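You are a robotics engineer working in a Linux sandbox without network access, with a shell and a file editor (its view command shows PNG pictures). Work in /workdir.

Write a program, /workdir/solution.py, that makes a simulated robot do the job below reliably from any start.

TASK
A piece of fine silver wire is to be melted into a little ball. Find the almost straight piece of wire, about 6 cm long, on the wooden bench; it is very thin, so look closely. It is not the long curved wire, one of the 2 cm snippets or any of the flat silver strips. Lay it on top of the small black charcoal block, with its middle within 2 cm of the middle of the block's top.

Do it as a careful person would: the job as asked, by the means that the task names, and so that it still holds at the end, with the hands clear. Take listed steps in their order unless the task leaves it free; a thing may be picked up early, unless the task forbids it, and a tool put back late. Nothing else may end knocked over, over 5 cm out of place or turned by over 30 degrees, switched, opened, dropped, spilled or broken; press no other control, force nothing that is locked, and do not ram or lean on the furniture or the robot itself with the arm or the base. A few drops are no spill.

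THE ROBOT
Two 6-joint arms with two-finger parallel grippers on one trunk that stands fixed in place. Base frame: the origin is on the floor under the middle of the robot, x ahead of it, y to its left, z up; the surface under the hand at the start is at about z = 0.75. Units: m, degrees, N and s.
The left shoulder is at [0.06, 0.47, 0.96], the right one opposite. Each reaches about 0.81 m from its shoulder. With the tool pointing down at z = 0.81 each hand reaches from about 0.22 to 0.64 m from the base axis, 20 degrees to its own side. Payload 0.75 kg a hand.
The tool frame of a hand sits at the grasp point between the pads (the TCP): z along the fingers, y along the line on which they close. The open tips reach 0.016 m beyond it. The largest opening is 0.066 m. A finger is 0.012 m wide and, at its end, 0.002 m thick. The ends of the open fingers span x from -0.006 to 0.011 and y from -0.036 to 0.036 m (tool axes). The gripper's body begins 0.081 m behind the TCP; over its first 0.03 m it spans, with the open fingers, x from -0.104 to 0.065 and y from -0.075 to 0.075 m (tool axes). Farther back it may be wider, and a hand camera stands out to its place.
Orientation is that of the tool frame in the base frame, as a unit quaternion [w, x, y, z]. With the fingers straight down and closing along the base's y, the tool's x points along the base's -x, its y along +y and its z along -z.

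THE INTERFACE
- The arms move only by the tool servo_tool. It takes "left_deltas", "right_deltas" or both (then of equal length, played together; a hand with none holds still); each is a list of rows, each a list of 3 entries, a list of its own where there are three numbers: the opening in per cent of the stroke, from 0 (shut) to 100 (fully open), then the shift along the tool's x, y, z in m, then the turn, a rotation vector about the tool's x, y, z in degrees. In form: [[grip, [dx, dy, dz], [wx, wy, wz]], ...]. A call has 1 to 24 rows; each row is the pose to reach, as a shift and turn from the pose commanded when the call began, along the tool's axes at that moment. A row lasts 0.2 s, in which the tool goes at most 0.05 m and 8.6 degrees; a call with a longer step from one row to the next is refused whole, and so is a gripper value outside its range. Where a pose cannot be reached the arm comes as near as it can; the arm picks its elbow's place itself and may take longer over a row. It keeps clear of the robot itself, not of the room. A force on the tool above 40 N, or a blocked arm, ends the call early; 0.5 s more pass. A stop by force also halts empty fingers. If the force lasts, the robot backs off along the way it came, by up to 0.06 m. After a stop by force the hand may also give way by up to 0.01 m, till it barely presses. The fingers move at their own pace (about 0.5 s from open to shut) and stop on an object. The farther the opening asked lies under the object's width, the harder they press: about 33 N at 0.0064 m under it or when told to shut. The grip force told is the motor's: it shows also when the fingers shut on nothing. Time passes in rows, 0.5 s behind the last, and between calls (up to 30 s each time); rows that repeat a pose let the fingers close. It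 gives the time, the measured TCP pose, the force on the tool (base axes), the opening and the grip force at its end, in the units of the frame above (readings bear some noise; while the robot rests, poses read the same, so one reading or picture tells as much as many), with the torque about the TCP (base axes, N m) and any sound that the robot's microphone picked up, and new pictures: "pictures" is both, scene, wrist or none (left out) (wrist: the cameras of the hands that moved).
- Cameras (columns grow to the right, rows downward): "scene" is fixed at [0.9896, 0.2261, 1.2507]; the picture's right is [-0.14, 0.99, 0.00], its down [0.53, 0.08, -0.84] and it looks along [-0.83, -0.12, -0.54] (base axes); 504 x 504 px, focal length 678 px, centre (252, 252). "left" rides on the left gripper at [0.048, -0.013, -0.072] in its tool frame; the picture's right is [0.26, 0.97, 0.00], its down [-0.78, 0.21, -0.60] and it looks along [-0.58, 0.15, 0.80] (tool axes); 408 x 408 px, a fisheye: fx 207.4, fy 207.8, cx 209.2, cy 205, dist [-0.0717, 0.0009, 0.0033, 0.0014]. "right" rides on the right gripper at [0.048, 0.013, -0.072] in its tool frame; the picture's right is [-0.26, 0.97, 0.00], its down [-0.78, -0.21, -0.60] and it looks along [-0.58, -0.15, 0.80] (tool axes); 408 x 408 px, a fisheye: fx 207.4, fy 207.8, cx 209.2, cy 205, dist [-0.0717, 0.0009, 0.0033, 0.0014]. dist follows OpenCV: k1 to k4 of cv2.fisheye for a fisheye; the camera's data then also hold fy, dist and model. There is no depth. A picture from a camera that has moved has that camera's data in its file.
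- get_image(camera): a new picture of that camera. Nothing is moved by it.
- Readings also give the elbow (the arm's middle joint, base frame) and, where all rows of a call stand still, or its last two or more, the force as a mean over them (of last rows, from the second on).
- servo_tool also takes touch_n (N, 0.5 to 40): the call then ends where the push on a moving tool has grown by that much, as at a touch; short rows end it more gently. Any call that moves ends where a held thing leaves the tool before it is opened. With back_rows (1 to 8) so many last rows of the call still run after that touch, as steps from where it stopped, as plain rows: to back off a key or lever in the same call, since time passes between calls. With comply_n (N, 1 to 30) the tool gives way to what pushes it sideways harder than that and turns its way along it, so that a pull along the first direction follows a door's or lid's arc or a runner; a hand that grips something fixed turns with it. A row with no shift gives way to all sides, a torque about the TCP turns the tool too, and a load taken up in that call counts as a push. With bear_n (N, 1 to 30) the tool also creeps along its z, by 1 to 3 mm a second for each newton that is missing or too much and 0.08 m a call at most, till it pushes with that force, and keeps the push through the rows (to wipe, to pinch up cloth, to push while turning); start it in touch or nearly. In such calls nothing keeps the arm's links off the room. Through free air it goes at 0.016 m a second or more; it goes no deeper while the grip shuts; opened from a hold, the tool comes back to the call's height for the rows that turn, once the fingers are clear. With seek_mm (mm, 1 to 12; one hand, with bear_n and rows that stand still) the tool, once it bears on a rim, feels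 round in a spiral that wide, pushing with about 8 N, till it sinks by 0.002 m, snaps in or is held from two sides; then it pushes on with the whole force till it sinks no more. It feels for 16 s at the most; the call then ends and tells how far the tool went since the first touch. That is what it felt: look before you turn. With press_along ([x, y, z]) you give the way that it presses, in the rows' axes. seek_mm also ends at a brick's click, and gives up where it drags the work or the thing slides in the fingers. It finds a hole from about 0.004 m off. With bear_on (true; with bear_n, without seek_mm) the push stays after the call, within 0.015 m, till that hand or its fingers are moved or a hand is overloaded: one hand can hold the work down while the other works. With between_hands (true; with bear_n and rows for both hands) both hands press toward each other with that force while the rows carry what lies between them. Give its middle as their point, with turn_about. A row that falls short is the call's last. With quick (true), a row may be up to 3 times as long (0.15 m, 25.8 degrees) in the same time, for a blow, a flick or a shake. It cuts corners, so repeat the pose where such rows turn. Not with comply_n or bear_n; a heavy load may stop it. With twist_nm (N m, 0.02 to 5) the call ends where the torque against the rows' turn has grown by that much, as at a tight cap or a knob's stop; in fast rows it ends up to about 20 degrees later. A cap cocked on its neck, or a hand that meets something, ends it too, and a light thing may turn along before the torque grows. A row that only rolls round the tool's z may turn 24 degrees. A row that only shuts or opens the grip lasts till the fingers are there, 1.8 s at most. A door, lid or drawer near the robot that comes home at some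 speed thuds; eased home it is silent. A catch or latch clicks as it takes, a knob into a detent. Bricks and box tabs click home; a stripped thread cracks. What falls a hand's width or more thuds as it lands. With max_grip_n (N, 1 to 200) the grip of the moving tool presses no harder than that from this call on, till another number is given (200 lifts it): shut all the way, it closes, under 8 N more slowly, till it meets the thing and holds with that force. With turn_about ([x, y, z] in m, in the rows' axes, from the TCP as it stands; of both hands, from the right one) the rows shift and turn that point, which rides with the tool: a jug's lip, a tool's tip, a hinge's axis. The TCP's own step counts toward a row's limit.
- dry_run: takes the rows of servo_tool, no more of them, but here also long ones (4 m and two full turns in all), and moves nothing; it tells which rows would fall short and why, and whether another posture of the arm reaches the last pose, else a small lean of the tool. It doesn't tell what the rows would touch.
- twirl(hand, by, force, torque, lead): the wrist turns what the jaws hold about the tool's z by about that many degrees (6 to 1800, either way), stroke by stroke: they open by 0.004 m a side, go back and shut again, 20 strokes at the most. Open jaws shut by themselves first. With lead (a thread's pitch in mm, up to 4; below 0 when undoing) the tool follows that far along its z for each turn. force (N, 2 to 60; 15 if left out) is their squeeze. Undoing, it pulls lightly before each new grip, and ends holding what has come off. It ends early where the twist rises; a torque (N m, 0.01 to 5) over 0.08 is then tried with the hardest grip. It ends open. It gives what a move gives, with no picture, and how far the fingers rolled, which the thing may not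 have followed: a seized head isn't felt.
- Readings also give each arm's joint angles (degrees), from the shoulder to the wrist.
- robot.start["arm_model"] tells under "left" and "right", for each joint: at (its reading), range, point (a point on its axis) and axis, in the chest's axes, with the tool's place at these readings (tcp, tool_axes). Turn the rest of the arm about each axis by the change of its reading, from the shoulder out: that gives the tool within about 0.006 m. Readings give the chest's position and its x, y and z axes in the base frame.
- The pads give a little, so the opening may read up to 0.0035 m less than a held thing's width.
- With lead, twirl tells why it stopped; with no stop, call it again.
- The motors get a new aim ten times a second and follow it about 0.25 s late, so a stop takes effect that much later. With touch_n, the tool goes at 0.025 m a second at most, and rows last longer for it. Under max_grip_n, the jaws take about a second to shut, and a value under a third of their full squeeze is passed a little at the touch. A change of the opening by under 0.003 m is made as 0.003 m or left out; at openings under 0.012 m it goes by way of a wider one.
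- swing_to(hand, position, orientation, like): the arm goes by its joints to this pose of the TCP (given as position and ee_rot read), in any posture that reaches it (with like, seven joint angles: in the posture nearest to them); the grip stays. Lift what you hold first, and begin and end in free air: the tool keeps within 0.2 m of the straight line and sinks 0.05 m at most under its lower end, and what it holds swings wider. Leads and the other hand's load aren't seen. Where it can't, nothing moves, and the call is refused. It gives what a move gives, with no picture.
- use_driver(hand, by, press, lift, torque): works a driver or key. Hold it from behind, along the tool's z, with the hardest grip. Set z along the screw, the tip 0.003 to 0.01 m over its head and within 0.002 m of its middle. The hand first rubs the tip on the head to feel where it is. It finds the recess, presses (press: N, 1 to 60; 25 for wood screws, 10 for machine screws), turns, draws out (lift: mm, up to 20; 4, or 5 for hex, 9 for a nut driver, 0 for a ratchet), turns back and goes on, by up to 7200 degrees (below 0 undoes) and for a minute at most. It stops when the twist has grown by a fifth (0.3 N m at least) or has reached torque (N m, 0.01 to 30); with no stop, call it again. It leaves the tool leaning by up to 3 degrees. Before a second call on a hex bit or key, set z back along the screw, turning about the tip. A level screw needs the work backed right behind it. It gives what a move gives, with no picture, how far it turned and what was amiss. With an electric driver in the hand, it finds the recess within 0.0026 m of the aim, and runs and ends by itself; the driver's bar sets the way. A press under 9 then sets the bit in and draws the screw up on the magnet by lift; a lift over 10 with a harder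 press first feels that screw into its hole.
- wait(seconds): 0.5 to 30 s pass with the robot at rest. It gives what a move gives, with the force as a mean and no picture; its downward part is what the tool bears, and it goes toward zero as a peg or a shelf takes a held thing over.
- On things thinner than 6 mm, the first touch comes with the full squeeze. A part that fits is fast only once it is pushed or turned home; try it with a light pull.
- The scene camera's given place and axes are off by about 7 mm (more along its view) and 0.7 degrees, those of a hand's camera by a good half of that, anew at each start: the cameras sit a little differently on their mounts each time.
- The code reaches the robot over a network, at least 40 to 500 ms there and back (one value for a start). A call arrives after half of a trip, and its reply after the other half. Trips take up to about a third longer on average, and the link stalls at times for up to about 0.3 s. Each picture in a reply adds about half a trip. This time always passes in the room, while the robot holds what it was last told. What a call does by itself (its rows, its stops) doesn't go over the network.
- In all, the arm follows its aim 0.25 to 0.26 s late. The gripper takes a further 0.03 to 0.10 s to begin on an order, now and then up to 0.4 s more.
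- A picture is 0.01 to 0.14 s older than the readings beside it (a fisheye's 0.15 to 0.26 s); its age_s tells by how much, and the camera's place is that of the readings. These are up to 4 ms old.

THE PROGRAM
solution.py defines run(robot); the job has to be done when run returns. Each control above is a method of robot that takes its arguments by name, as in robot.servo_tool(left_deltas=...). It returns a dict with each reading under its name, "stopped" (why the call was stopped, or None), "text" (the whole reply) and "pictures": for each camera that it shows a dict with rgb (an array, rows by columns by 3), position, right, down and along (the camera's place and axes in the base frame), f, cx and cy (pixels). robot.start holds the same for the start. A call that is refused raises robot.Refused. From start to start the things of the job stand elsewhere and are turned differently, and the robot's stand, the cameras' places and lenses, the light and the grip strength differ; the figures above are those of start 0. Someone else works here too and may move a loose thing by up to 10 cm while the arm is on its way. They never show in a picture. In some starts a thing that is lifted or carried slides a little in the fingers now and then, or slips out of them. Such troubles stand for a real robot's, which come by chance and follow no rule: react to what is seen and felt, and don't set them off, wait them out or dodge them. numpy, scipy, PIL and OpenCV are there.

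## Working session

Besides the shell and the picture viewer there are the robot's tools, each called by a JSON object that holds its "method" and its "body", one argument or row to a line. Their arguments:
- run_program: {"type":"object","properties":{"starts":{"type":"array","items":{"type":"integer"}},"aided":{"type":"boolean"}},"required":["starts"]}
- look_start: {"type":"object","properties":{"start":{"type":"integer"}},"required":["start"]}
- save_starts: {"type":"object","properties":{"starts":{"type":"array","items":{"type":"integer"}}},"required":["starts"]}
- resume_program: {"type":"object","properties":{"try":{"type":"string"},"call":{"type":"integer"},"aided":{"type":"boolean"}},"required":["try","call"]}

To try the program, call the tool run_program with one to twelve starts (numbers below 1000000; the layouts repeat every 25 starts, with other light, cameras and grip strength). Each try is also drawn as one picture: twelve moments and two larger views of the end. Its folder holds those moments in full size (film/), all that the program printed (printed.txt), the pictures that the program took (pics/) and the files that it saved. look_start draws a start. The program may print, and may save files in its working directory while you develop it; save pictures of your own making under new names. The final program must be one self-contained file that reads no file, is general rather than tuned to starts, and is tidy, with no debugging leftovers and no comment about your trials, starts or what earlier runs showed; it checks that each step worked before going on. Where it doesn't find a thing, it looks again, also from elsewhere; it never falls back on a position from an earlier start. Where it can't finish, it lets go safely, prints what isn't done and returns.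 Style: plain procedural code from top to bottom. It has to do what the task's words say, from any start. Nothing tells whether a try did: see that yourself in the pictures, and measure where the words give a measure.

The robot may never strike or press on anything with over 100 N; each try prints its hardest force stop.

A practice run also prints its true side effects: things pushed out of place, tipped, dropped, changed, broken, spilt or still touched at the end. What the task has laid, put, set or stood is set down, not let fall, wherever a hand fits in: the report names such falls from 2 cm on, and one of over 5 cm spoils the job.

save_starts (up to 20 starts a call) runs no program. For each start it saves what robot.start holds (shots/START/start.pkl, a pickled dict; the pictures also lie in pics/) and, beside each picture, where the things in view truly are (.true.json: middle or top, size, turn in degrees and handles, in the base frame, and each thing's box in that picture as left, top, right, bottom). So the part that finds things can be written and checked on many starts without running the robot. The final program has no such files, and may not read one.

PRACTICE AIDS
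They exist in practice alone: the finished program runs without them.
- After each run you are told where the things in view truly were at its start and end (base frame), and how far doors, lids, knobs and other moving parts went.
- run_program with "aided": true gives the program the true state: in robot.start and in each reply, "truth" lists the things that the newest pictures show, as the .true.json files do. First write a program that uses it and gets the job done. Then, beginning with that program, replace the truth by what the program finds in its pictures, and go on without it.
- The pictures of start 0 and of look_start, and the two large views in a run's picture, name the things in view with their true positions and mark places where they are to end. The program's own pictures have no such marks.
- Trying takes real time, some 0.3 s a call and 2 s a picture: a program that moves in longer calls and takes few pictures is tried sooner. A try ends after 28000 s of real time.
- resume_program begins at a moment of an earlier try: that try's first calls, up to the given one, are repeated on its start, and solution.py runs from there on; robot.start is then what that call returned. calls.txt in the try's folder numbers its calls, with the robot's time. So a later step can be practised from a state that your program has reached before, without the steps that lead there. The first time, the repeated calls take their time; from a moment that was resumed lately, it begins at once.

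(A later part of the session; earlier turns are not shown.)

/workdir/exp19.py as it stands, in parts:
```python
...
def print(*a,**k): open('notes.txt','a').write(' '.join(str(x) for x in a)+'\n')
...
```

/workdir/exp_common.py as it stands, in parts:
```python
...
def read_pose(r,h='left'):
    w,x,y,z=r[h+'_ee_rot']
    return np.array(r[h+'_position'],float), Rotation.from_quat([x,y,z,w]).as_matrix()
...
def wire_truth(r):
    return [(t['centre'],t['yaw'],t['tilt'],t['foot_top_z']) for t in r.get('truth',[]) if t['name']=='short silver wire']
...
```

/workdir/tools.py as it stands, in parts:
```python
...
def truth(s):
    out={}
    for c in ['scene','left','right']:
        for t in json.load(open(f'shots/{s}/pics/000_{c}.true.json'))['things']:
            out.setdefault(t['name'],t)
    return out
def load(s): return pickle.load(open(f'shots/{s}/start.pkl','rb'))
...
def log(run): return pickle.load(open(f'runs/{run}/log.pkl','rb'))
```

```bash
cd /workdir; cat > t_scan.py <<'E'
import glob,pickle,numpy as np
for d in sorted(glob.glob('runs/0[12]*_start*')):
    try: L=pickle.load(open(d+'/log.pkl','rb'))
    except Exception: continue
    seq=[]
    for i,r in enumerate(L):
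        w=[t for t in r.get('truth',[]) if t['name']=='short silver wire']
        if not w or 'left_position' not in r: continue
        w=w[0]
        if r['left_position'][2]>0.78 and 0.745<w['centre'][2]<0.7545 and 8<w['tilt']<172:
            seq.append((i,round(r['clock'],1),w['tilt'],np.round(np.array(w['centre'])*1000).astype(int).tolist(),w['foot_top_z']))
    if seq:
        print(d)
        for s in seq[:7]: print('   ',s)
E
python3 t_scan.py | head -90; python3 -c "
import tools
print([t for t in tools.truth(3).values() if t['name'] in('short silver wire','thin silver offcut','long silver offcut','short silver offcut','silver star plate','silver bezel strip','long silver wire')])"
```

```text
runs/018_start7
    (126, 168.9, 111, [361, 242, 751], [0.731, 0.771])
    (127, 169.9, 111, [361, 242, 751], [0.731, 0.771])
runs/019_start10
    (59, 87.2, 117, [396, 124, 752], [0.733, 0.772])
    (60, 88.4, 117, [396, 124, 752], [0.733, 0.772])
    (61, 89.6, 117, [396, 124, 752], [0.733, 0.772])
    (62, 90.7, 117, [396, 124, 752], [0.733, 0.772])
    (63, 90.7, 117, [396, 124, 752], [0.733, 0.772])
    (68, 98.1, 117, [396, 124, 752], [0.733, 0.772])
    (69, 99.2, 117, [396, 124, 752], [0.733, 0.772])
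runs/019_start27
    (19, 32.8, 63, [351, 119, 752], [0.733, 0.771])
    (36, 56.0, 63, [347, 121, 752], [0.733, 0.771])
runs/019_start3
    (21, 38.7, 63, [342, -5, 752], [0.733, 0.771])
runs/019_start53
    (20, 36.2, 62, [346, -5, 752], [0.733, 0.771])
    (124, 169.8, 62, [342, 0, 752], [0.733, 0.771])
runs/019_start57
    (18, 33.7, 62, [334, 201, 752], [0.733, 0.771])
runs/019_start7
    (71, 96.4, 47, [333, 202, 752], [0.736, 0.768])
runs/020_start2
    (105, 171.7, 119, [355, 130, 753], [0.736, 0.77])
runs/020_start27
    (57, 87.7, 63, [353, 117, 752], [0.733, 0.771])
runs/020_start28
    (17, 31.9, 62, [344, -7, 752], [0.733, 0.771])
runs/020_start3
    (62, 102.0, 118, [337, -10, 752], [0.733, 0.771])
runs/020_start7
    (116, 219.1, 87, [366, 217, 753], [0.73, 0.776])
    (117, 220.5, 87, [366, 217, 753], [0.73, 0.776])
    (118, 221.5, 87, [366, 217, 753], [0.73, 0.776])
    (119, 222.5, 87, [366, 217, 753], [0.73, 0.776])
    (120, 222.5, 87, [366, 217, 753], [0.73, 0.776])
runs/020_start8
    (110, 165.6, 137, [486, 154, 752], [0.737, 0.768])
    (111, 167.1, 137, [486, 154, 752], [0.737, 0.768])
    (112, 168.3, 137, [486, 154, 752], [0.737, 0.768])
    (113, 169.4, 137, [486, 154, 752], [0.737, 0.768])
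    (114, 170.5, 137, [486, 154, 752], [0.737, 0.768])
    (115, 171.7, 137, [486, 154, 752], [0.737, 0.768])
    (116, 171.7, 137, [486, 154, 752], [0.737, 0.768])
runs/021_start27
    (88, 133.1, 62, [360, 126, 752], [0.733, 0.771])
runs/025_start7
    (90, 134.8, 70, [256, 73, 749], [0.727, 0.77])
    (91, 135.6, 70, [256, 73, 749], [0.727, 0.77])
    (92, 137.0, 70, [256, 73, 749], [0.727, 0.77])
    (93, 138.2, 70, [256, 73, 749], [0.727, 0.77])
runs/027_start8
    (120, 186.8, 20, [476, 116, 751], [0.743, 0.758])
    (121, 188.3, 20, [476, 116, 751], [0.743, 0.758])
    (122, 189.4, 20, [476, 116, 751], [0.743, 0.758])
    (123, 190.5, 20, [476, 116, 751], [0.743, 0.758])
    (124, 190.5, 20, [476, 116, 751], [0.743, 0.758])
    (138, 215.8, 19, [480, 102, 751], [0.743, 0.758])
    (139, 217.3, 19, [480, 102, 751], [0.743, 0.758])
[{'name': 'short silver wire', 'centre': [0.345, -0.005, 0.75], 'size': [0.054, 0.024, 0.001], 'yaw': -90.0, 'tilt': 0, 'foot_top_z': [0.75, 0.751]}, {'name': 'silver bezel strip', 'centre': [0.328, 0.204, 0.751], 'size': [0.02, 0.012, 0.0], 'yaw': -90.0, 'tilt': 1, 'foot_top_z': [0.75, 0.751]}, {'name': 'long silver offcut', 'centre': [0.38, 0.231, 0.75], 'size': [0.039, 0.004, 0.0], 'yaw': -90.0, 'tilt': 0, 'foot_top_z': [0.75, 0.75], 'box': [310, 240, 324, 253]}, {'name': 'short silver offcut', 'centre': [0.394, 0.228, 0.75], 'size': [0.028, 0.007, 0.0], 'yaw': -90.0, 'tilt': 0, 'foot_top_z': [0.75, 0.75]}, {'name': 'silver star plate', 'centre': [0.464, 0.143, 0.75], 'size': [0.027, 0.02, 0.001], 'yaw': -90.0, 'tilt': 0, 'foot_top_z': [0.75, 0.751], 'box': [325, 295, 335, 304]}]
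```

```bash
cd /workdir; for d in runs/022* runs/023* runs/024* runs/025*; do echo $d; cat $d/res.txt 2>/dev/null | cut -c1-420; done; grep -h HELD runs/019*/res.txt runs/020*/res.txt | cut -c1-330
```

```text
runs/022_start3
{"end": "far", "u": 0.02810262534940954, "hd": -34.5}
runs/022_start7
{"end": "far", "u": -0.009444228272710922, "hd": 51.5}
runs/023_start7
runs/024_start3
{"end": "far", "u": 0.1171230801807357, "hd": 35.5}
runs/024_start7
{"end": "far", "u": 0.10892085587940889, "hd": -33.5}
runs/025_start2
{"end": "far", "u": 0.17098215600123257, "hd": -51.5}
runs/025_start7
{"held": true, "lost": false, "case": {"pre": 12, "force": 3, "deep": 6}, "tilt": 0, "u": 19, "hd": 2, "down": [11.5, 0.0, 9.6, 5, 0, 0], "shut": [0.2, 6.0, 7.4, 4, 1, 2], "stay": [0.2, 6.4, 7.4, 4, 1, 7], "up": [0.5, 7.2, 34.1, -9, 29, 27], "wait": [0.5, 7.3, 35.5, -9, 30, 26], "set": [0.5, 6.6, 8.5, 4, 3, 24], "open": [8.7, 0.0, 8.4, 4, 0, 0]}
{"held": true, "lost": false, "case": {"pre": 12, "force": 3, "deep": 11}, "tilt": 0, "u": 19, "hd": -2, "down": [11.7, 0.1, 9.1, 5, 0, 0], "shut": [0.5, 4.4, 8.1, 4, 1, 2], "stay": [0.5, 4.2, 8.0, 4, 1, 2], "up": [0.5, 4.4, 34.6, -9, 27, 4], "wait": [0.5, 4.3, 35.9, -9, 29, 4], "set": [0.5, 4.4, 12.4, 3, 5, 3], "open": [9.0, 0.1, 12.2, 4, -1, 112]}
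{"held": false, "lost": true, "case": {"pre": 18, "force": 6, "deep": 11}, "tilt": 70, "u": 16, "hd": 16, "down": [10.3, 0.1, 2.5, 15, -1, 102], "shut": [0.0, 17.2, -0.1, 7, -1, 110], "stay": [0.0, 17.6, -0.2, 8, -1, 104], "up": [0.0, 17.7, 26.0, -8, null, null]}
flat 1 {'along': 0, 'press': 1, 'force': 6} 7.9/0.0 z17.3 F7 w0 t0 | off -0.4 -1.2 rot -0.2 0.3 | SHUT 0.5/1.9 z17.0 F8 w0 t0 | 0.5/2.5 z17.0 F7 w0 t0 | 0.5/2.4 z17.4 F-3 w4 t24 | UP 0.5/2.5 z37.9 F-10 w24 t24 HELD
flat 1 {'along': 0, 'press': 1, 'force': 2} 8.0/0.6 z14.9 F8 w0 t0 | off -0.7 0.5 rot -0.3 0.0 | SHUT 0.7/1.5 z15.1 F7 w3 t20 | 0.7/1.9 z15.1 F7 w3 t20 | 0.7/1.3 z15.1 F-6 w3 t20 | UP 0.7/1.5 z44.4 F-8 w33 t19 HELD
flat 1 {'along': 0, 'press': 1, 'force': 6} 8.5/0.1 z15.0 F9 w0 t0 | off -1.4 -0.3 rot -0.3 0.1 | SHUT 0.0/31.0 z15.0 F8 w0 t0 | 0.0/31.7 z15.0 F7 w3 t20 | 0.0/32.0 z15.0 F-6 w3 t19 | UP 0.0/32.4 z45.0 F-9 w33 t19 HELD
FLIP -1 {'along': 21, 'press': 4, 'force': 2} 8.3/0.0 z14.8 F8 w0 t180 | off 0.8 -0.4 rot 0.1 -0.1 | SHUT 0.5/0.4 z14.6 F7 w0 t180 | 0.5/0.1 z14.6 F7 w1 t176 | 0.5/0.1 z14.5 F2 w0 t180 | UP 0.8/0.2 z28.7 F-7 w17 t157 HELD
flat 1 {'along': 7, 'press': 1, 'force': 6} 7.0/0.3 z15.0 F10 w0 t0 | off 2.1 0.1 rot 0.1 -0.2 | SHUT 0.2/6.6 z15.0 F9 w7 t20 | 0.2/6.0 z15.0 F9 w7 t20 | 0.2/6.2 z15.4 F-5 w7 t19 | UP 0.2/6.3 z43.5 F-11 w35 t19 HELD
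flat -1 {'along': 7, 'press': 1, 'force': 2} 7.4/0.2 z14.9 F8 w0 t0 | off 0.1 -0.2 rot 0.1 0.2 | SHUT 0.4/5.6 z14.9 F6 w0 t0 | 0.4/5.1 z14.9 F6 w0 t0 | 0.4/4.9 z15.0 F-7 w3 t19 | UP 0.4/5.1 z44.3 F-9 w32 t20 HELD
flat -1 {'along': 14, 'press': 1, 'force': 2} 7.0/0.2 z15.1 F8 w0 t0 | off 1.2 0.8 rot -0.0 -0.1 | SHUT 0.4/7.6 z15.1 F8 w3 t24 | 0.4/7.9 z15.1 F8 w3 t24 | 0.4/7.5 z14.9 F-6 w3 t26 | UP 0.4/7.8 z43.7 F-9 w32 t26 HELD
flat 1 {'along': -4, 'press': 1, 'force': 6, 'post': 25, 'lean': 0} 8.0/0.0 z18.7 F9 w0 t0 | off 0.8 -0.1 rot 0.1 -0.3 | SHUT 0.6/1.7 z18.6 F7 w0 t0 | POST 0.6/2.1 z18.6 F30 w1 t17 | 0.6/2.0 z18.7 F6 w1 t17 | 0.6/1.7 z19.0 F-4 w1 t20 | UP 0.6/2.5 z44.1 F-8 w26 t20 HELD
flat 1 {'along': 0, 'press': 1, 'force': 6, 'post': 25, 'lean': 5} 8.0/0.5 z18.7 F8 w0 t0 | off 0.9 -0.0 rot 0.1 -0.2 | SHUT 0.7/0.8 z18.8 F5 w1 t24 | POST 0.7/1.1 z18.3 F0 w2 t19 | 0.7/1.1 z18.8 F3 w2 t24 | 0.7/1.2 z18.5 F-4 w2 t23 | UP 0.7/1.1 z43.6 F-9 w27 t23 HELD
flat 1 {'along': -4, 'press': 1, 'force': 6, 'post': 25, 'lean': 0} 8.0/0.1 z18.8 F7 w0 t0 | off -1.1 -0.3 rot 0.1 0.4 | SHUT 0.7/1.2 z19.1 F6 w1 t20 | POST 0.7/1.4 z18.7 F34 w5 t131 | 0.7/1.6 z18.7 F5 w5 t131 | 0.7/1.3 z19.1 F-3 w6 t130 | UP 0.7/1.4 z40.9 F-9 w27 t130 HELD
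flat 1 {'along': 7, 'press': 1, 'force': 6, 'lean': 48} 8.1/0.1 z18.1 F10 w0 t0 | off 0.8 0.3 rot 0.0 0.4 | SHUT 0.6/1.8 z18.0 F6 w5 t153 | 0.6/1.5 z18.0 F5 w5 t154 | 0.6/1.4 z17.9 F-6 w5 t154 | UP 0.6/1.4 z44.1 F-11 w31 t153 HELD
flat 1 {'along': 7, 'press': 1, 'force': 6, 'lean': 48} 7.9/0.0 z17.8 F6 w0 t0 | off -0.2 0.1 rot -0.1 -0.3 | SHUT 0.3/2.1 z17.8 F4 w1 t14 | 0.3/2.0 z17.8 F4 w1 t15 | 0.4/2.1 z18.2 F-7 w1 t17 | UP 0.6/3.2 z44.7 F-11 w31 t89 HELD
flat 1 {'along': 0, 'press': 1, 'force': 6, 'post': 25, 'lean': 5} 7.8/0.1 z15.1 F6 w0 t0 | off 2.6 0.5 rot 0.1 -0.2 | SHUT 0.5/2.6 z15.0 F7 w2 t21 | POST 0.5/3.1 z15.0 F25 w2 t26 | 0.5/2.5 z15.1 F4 w2 t26 | 0.5/2.6 z14.8 F-0 w2 t25 | UP 0.5/2.5 z31.8 F-8 w20 t23 HELD
FLIP -1 {'along': 0, 'press': 1, 'force': 6, 'post': 25, 'lean': 0} 7.8/0.1 z14.5 F8 w2 t137 | off -0.4 -0.4 rot -0.2 -0.3 | SHUT 0.5/3.6 z14.7 F6 w4 t119 | POST 0.8/5.0 z14.6 F27 w4 t120 | 0.5/4.2 z14.7 F5 w4 t119 | 0.5/4.2 z14.8 F-1 w4 t118 | UP 0.5/3.5 z35.1 F-7 w24 t117 HELD
FLIP -1 {'along': 4, 'press': 1, 'force': 6, 'post': 25, 'lean': 0} 7.8/0.1 z14.3 F7 w2 t124 | off 2.1 -0.6 rot -0.0 -0.3 | SHUT 0.5/3.2 z14.6 F7 w3 t161 | POST 0.5/4.5 z14.5 F27 w3 t164 | 0.5/3.2 z14.6 F5 w3 t164 | 0.5/3.7 z14.5 F-1 w3 t163 | UP 0.5/3.1 z34.7 F-8 w23 t162 HELD
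```

View /workdir/start0/pics/000_scene.png

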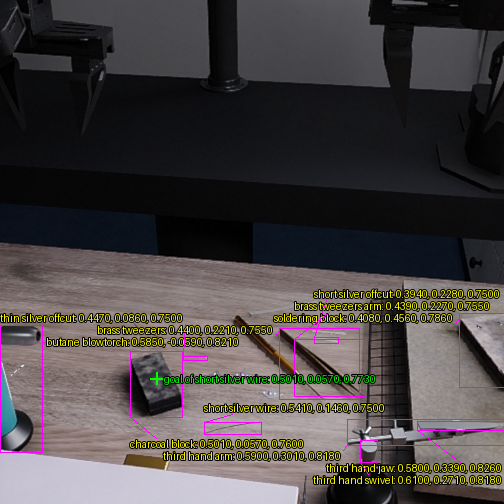

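```bash
cd /workdir; grep -l max_grip_n exp*.py | tr '\n' ' '; for n in 7 8 9 10 11; do echo "--- $n"; head -c 700 exp$n.py; done; for d in runs/00[6-9]* runs/01[0-3]*; do echo $d; wc -l $d/printed.txt; done
```

```text
exp10.py exp11.py exp12.py exp13.py exp14.py exp15.py exp16.py exp19.py exp3.py exp4.py exp5.py exp6.py exp8.py exp9.py --- 7
def trial(robot):
    S['r']=robot.start
    for d in ([0.03,-0.03,0.02],[0.04,-0.03,0.02]):
        r=shift_by(robot,d,Z3,0,step=0.01,hold=3,pictures='both'); print(r['left_position'],r['left_finger_force'],wire_truth(r))
    p,R=read_pose(r)
    r=shift_by(robot,Z3,R[:,2]*np.radians(40),0,step=0.01,hold=3,pictures='both'); print(r['left_position'],r['left_finger_force'],wire_truth(r))
--- 8
def b(tag,r): print('   ',tag,'gap',r['left_finger_gap'],'F',r['left_finger_force'],r['left_contact_force'],r['left_position'])
def trial(robot):
    begin(robot)
    r=toward(robot,[0.42,0.05,0.93],tool_axes(-45,10),100,hold=3,pictures='wrist'); t=find_tips(r); S['tip']=t[0]; look('survey')
    g=np.array([0.33,0.1,0.75]); R=tool_axes(-66,0)
    for pre,press,unload,force in ((3,10,0,200),(6,10,0,200),(18,2,0,200),(6,2,0.008,200),(6,2,0,3),(6,2,0.008,3),(18,2,0.008,5),(12,10,0,7)):
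        print('===',pre,press,unload,force)
        settle(robot,g+[0,0,0.035],R,40,tol=0.004,ztol=0.005,atol=3,max_grip_n=200)
        if pre==3: snap(robot)
        settle(robot,g+[0,0,0.006],R,pre,step=0.005,t--- 9
def trial(robot):
    S['r']=robot.start
    def g(grip,hold=0,**kw):
        t=S['r']['clock']; r=shift_by(robot,Z3,Z3,grip,hold=hold,**kw); return (r['left_finger_gap'],r['left_finger_force'],round(r['clock']-t,1))
    for pre in (8,9,10,11,12,13,14,15,16,18,21):
        out=[]
        for f,hold in ((1,0),(1,3),(4,0),(4,3),(4,3),(7,0),(12,0),(12,3)):
            a=g(pre,hold=1); b=g(0,hold=hold,max_grip_n=f); out.append('%.1f/%4.1f/%.1f'%(b[0]*1000,b[1],b[2]))
        print('%2d %.1f'%(pre,a[0]*1000),' '.join(out))
--- 10
def st(r):
    w=wire_truth(r)
    return '%.1f/%4.1f z%.1f Fz%3.0f'%(r['left_finger_gap']*1000,r['left_finger_force'],r['left_position'][2]*1000-750,r['left_contact_force'][2])+(' w%d t%d'%(round(w[0][0][2]*1000-750),w[0][2]) if w else ' none')
def trial(robot):
    begin(robot)
    r=toward(robot,[0.42,0.05,0.93],tool_axes(-45,10),100,hold=3,pictures='wrist'); t=find_tips(r); S['tip']=t[0]; look('survey')
    off=None
    key=tuple(truth_of('charcoal block')['centre'][:2])
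    for c_ in CASES.get(key,CASES[0]):
        lean,pre,force,press,along,unload=[c_.get(k,d) for k,d in (('lean',0),('pre',9),('force',2),('press',1),('along',0),('unload',0))]
        t=truth_of('short silver wire'); c--- 11
def st(r):
    w=wire_truth(r)
    return '%.1f/%4.1f z%.1f Fz%3.0f'%(r['left_finger_gap']*1000,r['left_finger_force'],r['left_position'][2]*1000-750,r['left_contact_force'][2])+(' w%d t%d'%(round(w[0][0][2]*1000-750),w[0][2]) if w else ' none')
def trial(robot):
    begin(robot)
    r=toward(robot,[0.42,0.05,0.93],tool_axes(-45,10),100,hold=3,pictures='wrist'); t=find_tips(r); S['tip']=t[0]; look('survey')
    S['tip']=S['tip']-[0.0055,0,0]
    off=None
    key=tuple(truth_of('charcoal block')['centre'][:2])
    for c_ in CASES.get(key,CASES[0]):
        force,press,unload,roll=[c_.get(k,d) for k,d in (('force',3),('press',1),('unload',0),('roll',0))]
        t=truth_of('short silver wire')runs/006_start0
73 runs/006_start0/printed.txt
runs/007_start3
54 runs/007_start3/printed.txt
runs/008_start3
7 runs/008_start3/printed.txt
runs/009_start3
23 runs/009_start3/printed.txt
runs/010_start7
50 runs/010_start7/printed.txt
runs/011_start7
3 runs/011_start7/printed.txt
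runs/012_start7
52 runs/012_start7/printed.txt
runs/013_start7
44 runs/013_start7/printed.txt
```

```bash
cd /workdir; cat runs/013_start7/printed.txt | cut -c1-200 | head -50; echo; cat runs/014_start7/printed.txt | cut -c1-200 | head -20; cat runs/012_start7/printed.txt | cut -c1-150 | head -54
```

```text
look survey 335 347 shift [10.7 10.   2. ] twist [ 0.7  2.4 -0.1] tip [0.4263 0.0643 0.9297]
free 9 [(2, (0.0, 8.3), 8.2), (4, (0.0, 6.8), 6.5), (6, (0.0, 5.9), 6.7), (7.5, (0.0, 6.3), 6.2), (10, (0.0, 5.8), 6.4), (15, (0.0, 6.3), 6.1)]
free 12 [(2, (0.0, 0.1), 0.1), (4, (0.0, 0.0), 0.0), (6, (0.0, 0.1), 0.0), (7.5, (0.0, 0.1), 0.0), (10, (0.0, 0.0), 0.2), (15, (0.0, 0.1), 0.0)]
free 18 [(2, (0.0, 0.0), 0.1), (4, (0.0002, 0.0), 0.0), (6, (0.0, 25.5), 26.1), (7.5, (0.0, 0.0), 0.0), (10, (0.0, 0.0), 0.1), (15, (0.0, 0.0), 0.1)]
free 40 [(2, (0.0, 19.4), 19.3), (4, (0.0, 19.6), 19.1), (6, (0.0, 19.3), 19.3), (7.5, (0.0, 6.2), 6.5), (10, (0.0, 6.8), 6.8), (15, (0.0, 17.2), 17.7)]
=== {'press': 10, 'pre': 12, 'force': 7}
    narrow gap 0.008 F 0.6 [-3.1, 2.0, 5.6] [0.3336, 0.189, 0.765] ([0.337, 0.201, 0.75], -90.0, 0, [0.75, 0.751])
    press gap 0.0083 F 1.6 [-4.6, 4.2, 17.9] [0.3338, 0.189, 0.7648] ([0.337, 0.201, 0.75], -90.0, 0, [0.75, 0.751])
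    shut gap 0.0 F 25.9 [-5.4, 3.4, 20.4] [0.3321, 0.1873, 0.7656] ([0.336, 0.199, 0.75], -90.0, 1, [0.75, 0.751])
    up [(25.5, 0.7658, -0.9), (26.2, 0.768, -9.9), (25.6, 0.7792, -9.5), (26.1, 0.791, -9.4)]
    lifted gap 0.0 F 26.1 [-2.5, 1.9, -9.6] [0.3265, 0.1975, 0.8106] ([0.334, 0.203, 0.75], -90.0, 0, [0.75, 0.751])
=== {'press': 4, 'pre': 12, 'force': 7}
    narrow gap 0.008 F 0.0 [1.1, -0.1, 4.4] [0.3307, 0.1915, 0.7665] ([0.334, 0.203, 0.75], -90.0, 0, [0.75, 0.751])
    press gap 0.008 F 0.5 [-1.0, 1.5, 12.9] [0.3303, 0.1917, 0.765] ([0.334, 0.203, 0.75], -90.0, 0, [0.75, 0.751])
    shut gap 0.0 F 29.1 [-4.2, 2.4, 13.2] [0.3303, 0.1894, 0.7656] ([0.334, 0.202, 0.75], -88.0, 4, [0.748, 0.753])
    up [(25.6, 0.7659, -3.7), (25.8, 0.7717, -9.4), (25.8, 0.7842, -8.9), (25.3, 0.7954, -9.6)]
    lifted gap 0.0 F 26.0 [-1.4, 2.0, -10.3] [0.3226, 0.1992, 0.8141] ([0.331, 0.205, 0.75], -89.0, 0, [0.75, 0.751])
=== {'press': 4, 'pre': 18, 'force': 5}
    narrow gap 0.012 F 0.0 [-3.4, 3.8, 4.6] [0.3275, 0.1932, 0.7661] ([0.331, 0.205, 0.75], -89.0, 0, [0.75, 0.751])
    press gap 0.0122 F 1.0 [-6.2, 4.4, 13.4] [0.3272, 0.1936, 0.7648] ([0.331, 0.205, 0.75], -89.0, 0, [0.75, 0.751])
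    shut gap 0.0028 F 3.2 [-3.3, -1.0, 17.3] [0.3247, 0.1924, 0.7646] ([0.329, 0.204, 0.75], -89.0, 0, [0.75, 0.751])
    up [(25.2, 0.766, -3.6), (25.7, 0.7715, -9.2), (25.9, 0.783, -10.0), (25.3, 0.7944, -9.5)]
    lifted gap 0.0 F 25.6 [-1.4, 1.1, -9.6] [0.3214, 0.2014, 0.8149] ([0.325, 0.202, 0.75], -44.0, 180, [0.75, 0.751])
=== {'press': 15, 'pre': 12, 'force': 7.5}
    narrow gap 0.008 F 0.0 [-0.2, -1.0, 4.5] [0.3255, 0.1922, 0.7655] ([0.325, 0.202, 0.75], -44.0, 180, [0.75, 0.751])
    press gap 0.0085 F 1.9 [-5.4, 4.1, 24.1] [0.3266, 0.192, 0.7649] ([0.325, 0.202, 0.75], -44.0, 180, [0.75, 0.751])
STOPPED stopped in row 2 (left hand): the force on the tool passed its limit at 40 N (the readings are from after the stop); the commanded pose is now the measured one
    shut gap 0.0 F 0.0 [3.3, -1.7, 1.7] [0.3254, 0.1905, 0.7658] ([0.326, 0.203, 0.752], -75.0, 71, [0.732, 0.773])
    up [(0.1, 0.7687, -9.5), (0.0, 0.7796, -8.7), (0.0, 0.7915, -9.3), (0.1, 0.8027, -10.4)]
    lifted gap 0.0 F 0.0 [-1.1, 2.4, -9.9] [0.3186, 0.1954, 0.8228] ([0.326, 0.204, 0.75], -90.0, 0, [0.75, 0.751])
=== {'press': 2, 'pre': 12, 'force': 4}
    narrow gap 0.008 F 0.0 [-5.1, 4.5, 5.1] [0.3215, 0.1924, 0.7649] ([0.326, 0.204, 0.75], -90.0, 0, [0.75, 0.751])
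    press gap 0.008 F 0.8 [-7.6, 6.7, 10.6] [0.3217, 0.1924, 0.7648] ([0.326, 0.204, 0.75], -90.0, 0, [0.75, 0.751])
    shut gap 0.0007 F 1.9 [-6.2, 4.4, 12.7] [0.3204, 0.191, 0.7648] ([0.324, 0.203, 0.753], -86.0, 26, [0.743, 0.763])
    up [(1.5, 0.765, -4.9), (0.8, 0.7725, -10.0), (1.2, 0.784, -9.9), (1.6, 0.7953, -9.0)]
    lifted gap 0.0007 F 1.6 [-2.8, 1.2, -9.6] [0.3147, 0.1994, 0.8156] ([0.317, 0.212, 0.803], -87.0, 25, [0.793, 0.814])
    HELD
    released gap 0.0053 F 0.1 [-1.8, 0.8, -9.9] [0.3181, 0.1952, 0.8016] ([0.328, 0.201, 0.75], -89.0, 0, [0.75, 0.751])
=== {'press': 6, 'pre': 12, 'force': 7, 'lean': 8}
    narrow gap 0.0087 F 0.1 [-4.7, 3.0, 4.7] [0.3292, 0.1822, 0.7718] ([0.328, 0.201, 0.75], -89.0, 0, [0.75, 0.751])
    press gap 0.0092 F 1.1 [-12.8, 11.7, 16.1] [0.3296, 0.182, 0.7673] ([0.328, 0.201, 0.75], -89.0, 0, [0.75, 0.751])
    shut gap 0.0 F 25.4 [-10.3, 9.2, 10.5] [0.3305, 0.1788, 0.7674] ([0.333, 0.199, 0.75], -94.0, 0, [0.75, 0.751])
    up [(25.9, 0.7672, -7.2), (25.5, 0.7741, -10.4), (26.0, 0.7862, -9.9), (25.6, 0.7972, -10.6)]
    lifted gap 0.0 F 26.0 [-2.0, 1.6, -10.7] [0.3249, 0.1859, 0.8171] ([0.333, 0.199, 0.75], -94.0, 0, [0.75, 0.751])

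 8 6.0 0.0/ 7.9/1.0 0.0/ 6.1/1.4 0.0/ 6.1/1.0 0.0/ 6.1/1.4 0.0/ 6.2/1.4 0.0/ 6.5/1.0 0.0/ 5.8/1.4 0.0/ 6.4/1.6
 9 6.0 0.0/ 6.2/1.0 0.0/ 6.2/1.6 0.0/ 6.4/1.0 0.0/ 6.5/1.6 0.0/ 6.3/1.4 0.0/ 6.0/1.0 0.0/ 6.5/0.8 0.0/ 6.2/1.6
10 6.0 0.0/ 6.2/0.8 0.0/ 6.5/1.4 0.0/ 6.7/1.0 0.0/ 6.5/1.4 0.0/ 5.9/1.4 0.0/ 6.6/0.8 0.0/ 6.0/1.0 0.0/ 6.8/1.6
11 8.0 0.0/ 0.1/1.0 0.0/ 0.2/1.7 0.0/ 0.1/1.0 0.0/ 0.0/1.6 0.0/ 0.0/1.6 0.0/ 0.0/1.0 0.0/ 0.0/1.0 0.0/ 0.1/1.6
12 8.0 0.0/ 0.0/1.0 0.0/ 0.1/1.4 0.0/ 0.0/0.8 0.0/ 0.1/1.6 0.0/ 0.1/1.6 0.0/ 0.0/1.0 0.0/ 0.0/1.0 0.0/ 0.0/1.6
13 8.0 0.0/ 0.1/1.0 0.2/ 0.1/1.6 0.7/ 0.1/0.8 0.0/24.2/1.6 0.0/ 0.1/1.6 0.0/ 0.0/0.9 0.0/ 0.1/0.8 0.0/ 0.1/1.6
14 9.9 0.0/19.7/1.0 0.0/19.0/1.8 0.0/17.1/1.0 0.0/19.5/1.6 0.0/19.4/1.4 0.0/19.3/0.8 0.0/16.8/1.0 0.0/19.4/1.6
15 9.9 0.0/19.2/1.2 0.0/19.2/1.6 0.0/18.7/1.0 0.0/16.9/1.6 0.0/19.6/1.6 0.0/19.7/1.0 0.0/ 9.0/1.0 0.0/19.9/1.6
16 11.0 0.0/ 5.9/1.2 0.0/ 6.2/1.8 0.0/ 6.3/1.0 0.0/ 6.4/1.6 0.0/ 5.5/1.6 0.0/ 0.0/1.0 0.0/ 6.7/1.0 0.0/ 6.4/1.6
18 12.0 0.2/ 0.1/1.0 0.9/ 0.1/1.6 0.0/ 0.1/1.0 0.0/ 0.0/1.8 0.0/ 0.0/1.8 0.0/ 0.1/1.2 0.0/ 0.0/1.0 0.0/ 0.0/1.6
21 14.0 0.0/19.4/1.4 0.0/19.5/2.0 0.0/19.1/1.5 0.0/19.1/2.0 0.0/19.0/2.0 0.0/ 6.7/1.2 0.0/ 0.0/1.2 0.0/ 6.8/1.9
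look survey 332 346 shift [10.7 10.1  2.1] twist [ 0.7  2.4 -0.1] tip [0.426  0.064  0.9295]
=== 3 10 0 200
    press gap 0.0023 F 1.1 [-5.0, 8.2, 15.7] [0.3232, 0.0829, 0.7643]
    shut gap 0.0 F 26.3 [-8.4, 11.0, 14.3] [0.3219, 0.0822, 0.7643]
    wait gap 0.0 F 26.1 [-8.0, 10.3, 15.1] [0.3219, 0.0822, 0.7643]
    press gap 0.0 F 25.9 [-7.3, 8.8, 14.6] [0.322, 0.0822, 0.7643]
    up gap 0.0 F 25.3 [0.8, -2.7, -8.9] [0.3174, 0.0891, 0.7787]
=== 6 10 0 200
    press gap 0.0044 F 1.2 [-9.8, 14.5, 15.6] [0.3262, 0.0807, 0.7643]
    shut gap 0.0 F 25.5 [-8.8, 10.1, 16.2] [0.3249, 0.0797, 0.7642]
    wait gap 0.0 F 25.5 [-9.1, 8.8, 17.0] [0.3249, 0.0797, 0.7642]
    press gap 0.0 F 25.5 [-7.0, 8.1, 15.0] [0.3249, 0.0797, 0.7642]
    up gap 0.0 F 25.6 [-3.4, 2.7, -8.3] [0.3222, 0.0859, 0.7799]
=== 18 2 0 200
    press gap 0.012 F 0.3 [-3.9, 5.9, 7.4] [0.3243, 0.0829, 0.7645]
    shut gap 0.0 F 25.5 [0.0, -0.9, 7.2] [0.3231, 0.0822, 0.7643]
    wait gap 0.0 F 25.5 [-0.6, 0.3, 7.4] [0.3231, 0.0822, 0.7643]
    press gap 0.0 F 25.9 [-1.5, 1.2, 7.9] [0.3232, 0.0822, 0.7643]
    up gap 0.0 F 25.3 [2.0, -2.4, -9.7] [0.3186, 0.0889, 0.783]
=== 6 2 0.008 200
    press gap 0.0039 F 0.4 [-2.4, 3.8, 9.1] [0.3264, 0.0785, 0.7646]
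    unload gap 0.0039 F 0.0 [-0.6, 0.1, 0.0] [0.3251, 0.0801, 0.7644]
    shut gap 0.0 F 26.1 [4.4, -6.3, 0.2] [0.3249, 0.0802, 0.7644]
    wait gap 0.0 F 26.2 [4.1, -6.9, 0.7] [0.3249, 0.0802, 0.7644]
    press gap 0.0 F 25.3 [-2.0, 1.7, 8.3] [0.325, 0.0802, 0.7643]
    up gap 0.0 F 26.3 [-2.9, 2.8, -9.0] [0.3204, 0.0875, 0.7845]
=== 6 2 0 3
    press gap 0.0041 F 0.4 [-1.3, 1.4, 7.8] [0.3251, 0.0826, 0.7646]
    shut gap 0.0 F 19.0 [-2.6, 1.5, 6.7] [0.3238, 0.082, 0.7645]
    wait gap 0.0 F 19.0 [-2.5, 2.0, 6.6] [0.3238, 0.082, 0.7645]
    press gap 0.0 F 18.9 [-3.1, 2.5, 10.1] [0.3239, 0.082, 0.7644]
    up gap 0.0 F 19.0 [-0.6, 1.1, -9.1] [0.3195, 0.0904, 0.7821]
=== 6 2 0.008 3
    press gap 0.0039 F 0.0 [-4.2, 7.2, 9.5] [0.3237, 0.0814, 0.7644]
    unload gap 0.0039 F 0.1 [-0.7, 1.6, -0.5] [0.3223, 0.0831, 0.7645]
    shut gap 0.0 F 18.8 [-1.9, 3.5, -0.4] [0.3221, 0.0834, 0.7645]
    wait gap 0.0 F 19.1 [-1.5, 2.8, -0.6] [0.3222, 0.0832, 0.7646]
    press gap 0.0 F 19.0 [-7.0, 11.5, 8.5] [0.3234, 0.082, 0.7643]
    up gap 0.0 F 19.2 [-1.5, 1.2, -9.9] [0.319, 0.0888, 0.7827]
=== 18 2 0.008 5
    press gap 0.012 F 0.0 [-0.2, 0.3, 10.8] [0.3279, 0.0774, 0.7648]
    unload gap 0.012 F 0.2 [-1.5, 1.0, 0.2] [0.3267, 0.0788, 0.7647]
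    shut gap 0.0 F 0.1 [1.3, -1.9, 2.0] [0.3263, 0.08, 0.7645]
    wait gap 0.0 F 0.0 [1.7, -1.8, 2.3] [0.3263, 0.08, 0.7645]
    press gap 0.0 F 0.2 [1.0, -0.7, 8.0] [0.3265, 0.08, 0.7644]
    up gap 0.0 F 0.1 [-2.3, 2.4, -9.4] [0.3224, 0.0866, 0.7851]
=== 12 10 0 7
    press gap 0.008 F 0.4 [-0.6, 3.0, 15.1] [0.3256, 0.0807, 0.7644]
    shut gap 0.0007 F 1.3 [-4.0, 1.7, 15.2] [0.3225, 0.0794, 0.7643]
    wait gap 0.0007 F 1.5 [-4.0, 3.1, 14.7] [0.3225, 0.0794, 0.7643]
    press gap 0.0007 F 1.2 [-3.5, 3.9, 15.1] [0.3226, 0.0794, 0.7643]
    up gap 0.0002 F 0.1 [-0.1, -1.2, -9.8] [0.3187, 0.0872, 0.7789]
```

```bash
cd /workdir; cat > t_scan2.py <<'E'
import glob,pickle,numpy as np
for d in ['runs/020_start2','runs/020_start27','runs/020_start8','runs/020_start3']:
    L=pickle.load(open(d+'/log.pkl','rb')); print(d); n=0
    for i,r in enumerate(L):
        if 'left_contact_force' in r and (r['left_contact_force'][2]>22 or (r.get('stopped') and 'force' in r['stopped'])) and n<3:
            n+=1
            for q in L[i-2:i+2]: print('   ',q['clock'],q['left_position'],q['left_contact_force'],q['left_torque'],q['left_finger_gap'],bool(q['stopped']))
            print('   ',r['text'][:330].replace('\n',' | '))
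E
python3 t_scan2.py
```

```text
runs/020_start2
    28.9 [0.3554, 0.1266, 0.7687] [-2.1, 0.7, 8.7] [0.14, -0.08, -0.08] 0.008 False
    30.0 [0.3557, 0.1267, 0.7688] [-6.1, 5.6, 6.4] [-0.1, -0.36, -0.06] 0.0006 False
    31.4 [0.3572, 0.1251, 0.769] [5.8, -5.6, 2.8] [0.04, -0.18, -0.15] 0.0 True
    33.7 [0.3577, 0.1243, 0.7692] [-0.3, -1.5, 6.2] [0.35, 0.18, -0.12] 0.0 False
    clock: 31.4 | left_position: [0.3572, 0.1251, 0.769] | left_ee_rot: [-0.037, 0.498, 0.866, -0.036] | left_contact_force: [5.8, -5.6, 2.8] | left_mean force: [-7.85, 7.77, 12.65] | left_torque: [0.04, -0.18, -0.15] | left_finger_gap: 0.0 | left_finger_force: 0.4 | left_joint angles: [47.0, 38.4, 0.0, 91.0, 6.4, 53.7, -16.9] | left_elbow: [0.219, 0
    77.1 [0.3575, 0.1357, 0.7692] [-4.1, 4.3, 6.5] [-0.19, -0.33, 0.02] 0.0077 False
    78.6 [0.3582, 0.1364, 0.769] [-6.9, 7.6, 9.7] [-0.21, -0.39, -0.07] 0.0 False
    81.4 [0.3606, 0.1335, 0.769] [4.6, -5.8, 4.0] [0.05, -0.16, -0.03] 0.0 True
    83.7 [0.3608, 0.1332, 0.7692] [-2.2, 2.5, 6.1] [0.33, 0.22, -0.09] 0.0 False
    clock: 81.4 | left_position: [0.3606, 0.1335, 0.769] | left_ee_rot: [-0.039, 0.497, 0.866, -0.038] | left_contact_force: [4.6, -5.8, 4.0] | left_mean force: [-11.69, 13.28, 25.96] | left_torque: [0.05, -0.16, -0.03] | left_finger_gap: 0.0 | left_finger_force: 1.3 | left_joint angles: [45.8, 38.0, 0.0, 91.9, 6.7, 53.5, -18.0] | left_elbow: [0.221,
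    133.8 [0.361, 0.1318, 0.7688] [0.4, 1.5, 9.7] [0.23, 0.08, -0.01] 0.008 False
    135.8 [0.3611, 0.1319, 0.7688] [-0.7, 2.0, 8.1] [0.12, -0.1, -0.09] 0.008 False
    137.1 [0.3621, 0.1322, 0.7694] [3.2, -4.4, 3.7] [0.07, -0.2, -0.07] 0.0 True
    139.4 [0.3663, 0.1263, 0.7689] [-13.9, 14.4, 31.9] [0.5, 0.39, -0.04] 0.0006 False
    clock: 137.1 | left_position: [0.3621, 0.1322, 0.7694] | left_ee_rot: [-0.043, 0.479, 0.876, -0.036] | left_contact_force: [3.2, -4.4, 3.7] | left_mean force: [-2.0, 2.61, 9.81] | left_torque: [0.07, -0.2, -0.07] | left_finger_gap: 0.0 | left_finger_force: 0.9 | left_joint angles: [45.8, 38.4, 0.0, 90.9, 6.6, 54.4, -15.6] | left_elbow: [0.2219, 0
runs/020_start27
    54.9 [0.3536, 0.1292, 0.7687] [-4.5, 5.4, 7.8] [-0.07, -0.1, 0.01] 0.0087 False
    56.0 [0.3503, 0.1269, 0.7694] [-11.5, 9.8, 8.2] [-0.23, -0.37, -0.02] 0.0 False
    57.6 [0.3514, 0.1252, 0.7695] [5.3, -6.5, -0.3] [0.18, 0.18, 0.0] 0.0 True
    59.7 [0.3524, 0.1243, 0.7691] [2.2, -3.8, 3.4] [0.26, 0.23, -0.02] 0.0 False
    clock: 57.6 | left_position: [0.3514, 0.1252, 0.7695] | left_ee_rot: [-0.041, 0.495, 0.867, -0.032] | left_contact_force: [5.3, -6.5, -0.3] | left_mean force: [-13.9, 13.17, 17.36] | left_torque: [0.18, 0.18, 0.0] | left_finger_gap: 0.0 | left_finger_force: 0.2 | left_joint angles: [47.6, 38.1, 0.0, 91.5, 6.0, 54.0, -15.5] | left_elbow: [0.2159, 
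    129.1 [0.3576, 0.1225, 0.7687] [-5.1, 6.4, 8.1] [-0.02, -0.14, -0.09] 0.008 False
    130.3 [0.3574, 0.1206, 0.7688] [-6.7, 5.7, 4.8] [-0.13, -0.25, 0.0] 0.0007 False
    132.3 [0.3609, 0.1182, 0.7683] [1.7, -1.9, 0.5] [0.19, 0.13, -0.07] 0.0007 True
    134.4 [0.3623, 0.1168, 0.7688] [1.8, -0.8, 3.0] [0.32, 0.23, -0.09] 0.0007 False
    clock: 132.3 | left_position: [0.3609, 0.1182, 0.7683] | left_ee_rot: [0.005, 0.459, 0.887, -0.055] | left_contact_force: [1.7, -1.9, 0.5] | left_mean force: [-9.87, 10.35, 21.31] | left_torque: [0.19, 0.13, -0.07] | left_finger_gap: 0.0007 | left_finger_force: 1.1 | left_joint angles: [47.0, 36.8, 0.0, 94.3, 7.9, 46.5, -13.1] | left_elbow: [0.21
    164.7 [0.3555, 0.1295, 0.7687] [-0.3, -0.7, 9.1] [0.15, 0.0, -0.06] 0.0085 False
    166.7 [0.3555, 0.1295, 0.7687] [-0.5, -1.4, 8.8] [0.19, 0.1, -0.11] 0.0085 False
    167.8 [0.3549, 0.1275, 0.7693] [0.6, 0.1, 0.9] [-0.16, -0.37, -0.06] 0.0 True
    169.9 [0.3581, 0.1232, 0.7691] [1.1, -1.1, 3.8] [0.0, -0.14, -0.07] 0.0 True
    clock: 167.8 | left_position: [0.3549, 0.1275, 0.7693] | left_ee_rot: [-0.042, 0.491, 0.87, -0.03] | left_contact_force: [0.6, 0.1, 0.9] | left_mean force: [-0.53, -1.95, 11.28] | left_torque: [-0.16, -0.37, -0.06] | left_finger_gap: 0.0 | left_finger_force: 20.4 | left_joint angles: [47.2, 38.3, 0.0, 91.1, 5.9, 54.4, -15.3] | left_elbow: [0.2182
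runs/020_start8
    25.2 [0.5219, 0.1465, 0.7651] [-11.7, 8.2, 6.2] [0.23, 0.26, 0.0] 0.0078 False
    26.1 [0.5224, 0.1464, 0.765] [-17.7, 11.3, 7.4] [0.11, -0.02, -0.05] 0.0005 False
    28.1 [0.5299, 0.1413, 0.765] [-15.5, 10.8, 25.4] [0.44, 0.55, 0.0] 0.0005 False
    30.2 [0.5266, 0.1433, 0.7651] [-1.9, 1.7, 4.2] [-0.23, -0.33, 0.02] 0.0005 False
    clock: 28.1 | left_position: [0.5299, 0.1413, 0.765] | left_ee_rot: [0.049, 0.555, 0.83, -0.007] | left_contact_force: [-15.5, 10.8, 25.4] | left_mean force: [-16.65, 12.12, 20.24] | left_torque: [0.44, 0.55, 0.0] | left_finger_gap: 0.0005 | left_finger_force: 3.1 | left_joint angles: [34.7, 54.7, 0.0, 59.0, 0.8, 60.6, -33.2] | left_elbow: [0.289
    183.1 [0.4908, 0.1508, 0.7645] [-1.0, 0.8, 7.7] [0.29, 0.36, 0.08] 0.0078 False
    184.0 [0.4915, 0.1504, 0.7647] [-1.1, 0.0, 6.3] [0.27, 0.25, 0.01] 0.0005 False
    186.1 [0.4967, 0.1469, 0.7646] [-17.2, 12.9, 27.1] [0.5, 0.56, 0.08] 0.0008 False
    188.2 [0.494, 0.1487, 0.7647] [-3.5, 2.7, 4.7] [-0.22, -0.29, 0.03] 0.0005 False
    clock: 186.1 | left_position: [0.4967, 0.1469, 0.7646] | left_ee_rot: [0.007, 0.651, 0.759, 0.016] | left_contact_force: [-17.2, 12.9, 27.1] | left_mean force: [-13.74, 9.89, 21.54] | left_torque: [0.5, 0.56, 0.08] | left_finger_gap: 0.0008 | left_finger_force: 5.0 | left_joint angles: [37.2, 51.7, 0.0, 65.1, -2.1, 62.4, -43.3] | left_elbow: [0.2
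    220.8 [0.4891, 0.1422, 0.7643] [-11.4, 8.6, 6.7] [-0.14, -0.16, 0.08] 0.0078 False
    221.8 [0.4894, 0.142, 0.7646] [-0.5, 0.9, 6.8] [0.26, 0.38, 0.01] 0.0005 False
    223.9 [0.4948, 0.1384, 0.7645] [-20.3, 16.0, 26.8] [0.49, 0.56, 0.16] 0.0005 False
    226.0 [0.4923, 0.1395, 0.7646] [-7.0, 4.7, 5.0] [-0.28, -0.34, 0.0] 0.0005 False
    clock: 223.9 | left_position: [0.4948, 0.1384, 0.7645] | left_ee_rot: [0.006, 0.674, 0.738, 0.019] | left_contact_force: [-20.3, 16.0, 26.8] | left_mean force: [-12.94, 10.55, 21.37] | left_torque: [0.49, 0.56, 0.16] | left_finger_gap: 0.0005 | left_finger_force: 4.5 | left_joint angles: [38.1, 52.5, 0.0, 63.5, -2.4, 63.2, -45.6] | left_elbow: [0
runs/020_start3
```

```bash
cd /workdir; cat > t_scan3.py <<'E'
exec(open('vis.py').read()); exec(open('exp_common.py').read())
import glob
for d in sorted(glob.glob('runs/020_start*')):
    L=[r for r in pickle.load(open(d+'/log.pkl','rb')) if 'left_position' in r]
    for i in range(1,len(L)-5):
        a,b=L[i-1],L[i]
        if a['left_finger_gap']>0.007 and 0.0004<=b['left_finger_gap']<0.001 and b['left_position'][2]<0.772 and L[i+1].get('left_mean force',[0,0,0])[2]>9.5:
            p0,R0=read_pose(b); s=d[-8:]+' '
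            for q in L[i:i+5]:
                p,R=read_pose(q); w=wire_truth(q)
                tip=lambda p,R:p+R@[0.005,0,0.015]
                dp=R0.T@(tip(p,R)-tip(p0,R0))*1000; rv=Rotation.from_matrix(R0.T@R).as_rotvec(degrees=True)
                s+='| %.1f F%d d%.0f,%.0f,%.1f r%.0f,%.0f,%.0f w%s t%s '%(q['left_finger_gap']*1000,q['left_contact_force'][2],dp[0],dp[1],-dp[2],*rv,round(w[0][0][2]*1000-750) if w else None,w[0][2] if w else None)
            print(s)
E
python3 t_scan3.py
```

```text
0_start2 | 0.6 F6 d0,0,-0.0 r0,0,0 w1 t20 | 0.0 F2 d-2,1,0.3 r-0,-1,0 w0 t3 | 0.0 F6 d-3,1,0.5 r-0,-1,0 w0 t2 | 0.0 F-4 d-1,0,0.7 r-0,-0,0 w0 t0 | 0.0 F-9 d6,-4,26.0 r0,1,0 w0 t0 
0_start2 | 0.6 F7 d0,0,-0.0 r0,0,0 w0 t0 | 0.6 F29 d-6,3,0.2 r-1,-2,0 w1 t17 | 0.6 F5 d-1,-0,0.1 r0,-0,0 w1 t17 | 0.6 F-3 d3,-2,0.2 r1,1,-0 w1 t20 | 0.6 F-8 d9,-8,25.0 r2,2,-0 w26 t20 
_start27 | 0.9 F8 d0,0,-0.0 r0,0,0 w0 t0 | 0.9 F16 d-0,0,-0.1 r0,0,0 w0 t0 | 0.9 F4 d0,-0,-0.0 r0,0,0 w0 t0 | 0.7 F0 d4,0,0.3 r0,1,0 w1 t28 | 0.5 F-9 d11,-3,24.7 r1,2,-0 w0 t0 
_start27 | 0.7 F6 d0,0,-0.0 r0,0,0 w1 t20 | 0.7 F15 d-6,2,0.1 r-0,-1,-0 w2 t20 | 0.7 F8 d-3,1,0.3 r-0,-1,-0 w1 t21 | 0.7 F0 d0,1,0.4 r-0,0,-0 w2 t68 | 0.2 F-9 d9,-2,19.9 r0,2,-0 w2 t63 
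_start27 | 0.7 F4 d0,0,-0.0 r0,0,0 w1 t24 | 0.7 F0 d-4,2,-0.6 r0,-1,0 w2 t19 | 0.7 F3 d-6,2,-0.2 r-0,-2,0 w2 t24 | 0.7 F-4 d-4,1,-0.4 r0,-1,0 w2 t23 | 0.7 F-8 d2,-2,24.8 r0,0,0 w27 t23 
_start27 | 0.7 F6 d0,0,-0.0 r0,0,0 w1 t20 | 0.7 F33 d-10,2,0.1 r-1,-2,0 w5 t131 | 0.7 F5 d-5,1,-0.2 r-0,-1,0 w5 t131 | 0.7 F-2 d0,-0,0.0 r0,1,0 w6 t130 | 0.7 F-8 d9,-4,21.4 r0,2,-0 w27 t130 
_start27 | 0.5 F8 d0,0,-0.0 r0,0,0 w1 t175 | 0.7 F16 d-2,1,-0.2 r0,-0,0 w1 t175 | 0.5 F7 d-2,1,0.0 r0,-0,0 w1 t175 | 0.2 F-1 d2,1,0.5 r0,1,0 w0 t180 | 0.2 F-9 d8,-3,24.8 r1,2,-0 w0 t180 
_start38 | 0.6 F5 d0,0,-0.0 r0,0,0 w5 t49 | 0.0 F28 d-6,3,0.7 r-1,-1,-0 w0 t3 | 0.0 F5 d-3,2,0.6 r-0,-1,0 w0 t3 | 0.0 F0 d1,-0,1.0 r0,0,0 w0 t0 | 0.0 F-8 d8,-3,20.4 r1,2,0 w0 t0 
_start38 | 0.6 F5 d0,0,-0.0 r0,0,0 w0 t0 | 0.0 F30 d-8,4,0.5 r-1,-2,-0 w0 t3 | 0.3 F6 d-3,1,0.1 r-0,-1,-0 w6 t41 | 0.3 F0 d0,-0,0.2 r0,0,0 w0 t180 | 0.3 F-7 d8,-3,18.7 r1,2,0 w0 t180 
_start38 | 0.6 F5 d0,0,-0.0 r0,0,0 w0 t180 | 0.0 F14 d-5,3,0.6 r-1,-1,0 w1 t175 | 0.0 F6 d-4,3,0.5 r-1,-1,0 w0 t178 | 0.0 F0 d-2,1,0.8 r-0,-0,0 w0 t179 | 0.0 F-7 d7,-3,17.1 r1,2,0 w0 t180 
_start38 | 0.6 F7 d0,0,-0.0 r0,0,0 w-750 t0 | 0.6 F16 d-0,0,-0.1 r-0,-0,0 w-750 t0 | 0.6 F5 d-0,-0,0.2 r0,-0,-0 w-750 t0 | 0.3 F-2 d2,-1,0.4 r0,0,-0 w-750 t0 | 0.3 F-8 d6,-4,22.3 r1,2,-0 w-750 t0 
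0_start8 | 0.5 F7 d0,0,-0.0 r0,0,0 w2 t21 | 0.5 F25 d-8,5,-0.7 r-1,-2,-0 w2 t26 | 0.5 F4 d-5,3,-0.3 r-1,-1,-0 w2 t26 | 0.5 F0 d-1,0,-0.3 r-0,-0,0 w2 t25 | 0.5 F-7 d4,-4,17.3 r1,2,-0 w20 t23 
0_start8 | 0.5 F6 d0,0,-0.0 r0,0,0 w1 t20 | 0.5 F14 d-3,2,-0.0 r-1,-1,-0 w1 t20 | 0.0 F1 d-2,1,0.3 r-0,-0,0 w2 t68 | 0.0 F-4 d1,-1,0.8 r0,0,0 w2 t116 | 0.0 F-7 d4,-2,28.7 r1,1,0 w0 t180 
0_start8 | 0.5 F6 d0,0,-0.0 r0,0,0 w1 t157 | 0.5 F16 d-4,2,-0.1 r-1,-1,-0 w2 t109 | 0.5 F5 d-3,1,0.2 r-0,-1,-0 w2 t114 | 0.5 F0 d-1,-1,0.4 r0,-0,-0 w2 t115 | 0.3 F-8 d6,-6,16.2 r2,2,-0 w0 t180 
0_start8 | 0.5 F5 d0,0,-0.0 r0,0,0 w1 t154 | 0.5 F15 d-3,3,0.3 r-1,-1,0 w1 t159 | 0.5 F4 d-1,1,0.0 r-0,-0,0 w0 t180 | 0.5 F-1 d2,-1,0.0 r0,0,0 w0 t177 | 0.0 F1 d-0,1,15.7 r0,0,0 w2 t137 
0_start8 | 0.5 F6 d0,0,-0.0 r0,0,0 w4 t119 | 0.8 F27 d-5,5,-0.1 r-1,-1,-0 w4 t120 | 0.5 F4 d-2,2,-0.0 r-1,-1,-0 w4 t119 | 0.5 F0 d1,-1,0.1 r0,0,0 w4 t118 | 0.5 F-7 d7,-6,20.4 r1,2,0 w24 t117 
0_start8 | 0.5 F6 d0,0,-0.0 r0,0,0 w3 t161 | 0.5 F26 d-4,5,-0.1 r-1,-1,-0 w3 t164 | 0.5 F5 d-3,3,0.0 r-1,-1,-0 w3 t164 | 0.5 F-1 d0,-0,-0.1 r0,0,-0 w3 t163 | 0.5 F-7 d5,-5,20.1 r1,1,-0 w23 t162 
0_start8 | 0.5 F5 d0,0,-0.0 r0,0,0 w2 t160 | 0.8 F0 d-3,4,0.0 r-1,-1,-0 w2 t91 | 0.8 F5 d-3,4,0.0 r-1,-1,-0 w3 t91 | 0.8 F-3 d-2,2,-0.1 r-0,-0,-0 w3 t90 | 0.0 F0 d2,-1,10.9 r0,0,0 w3 t115 
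```

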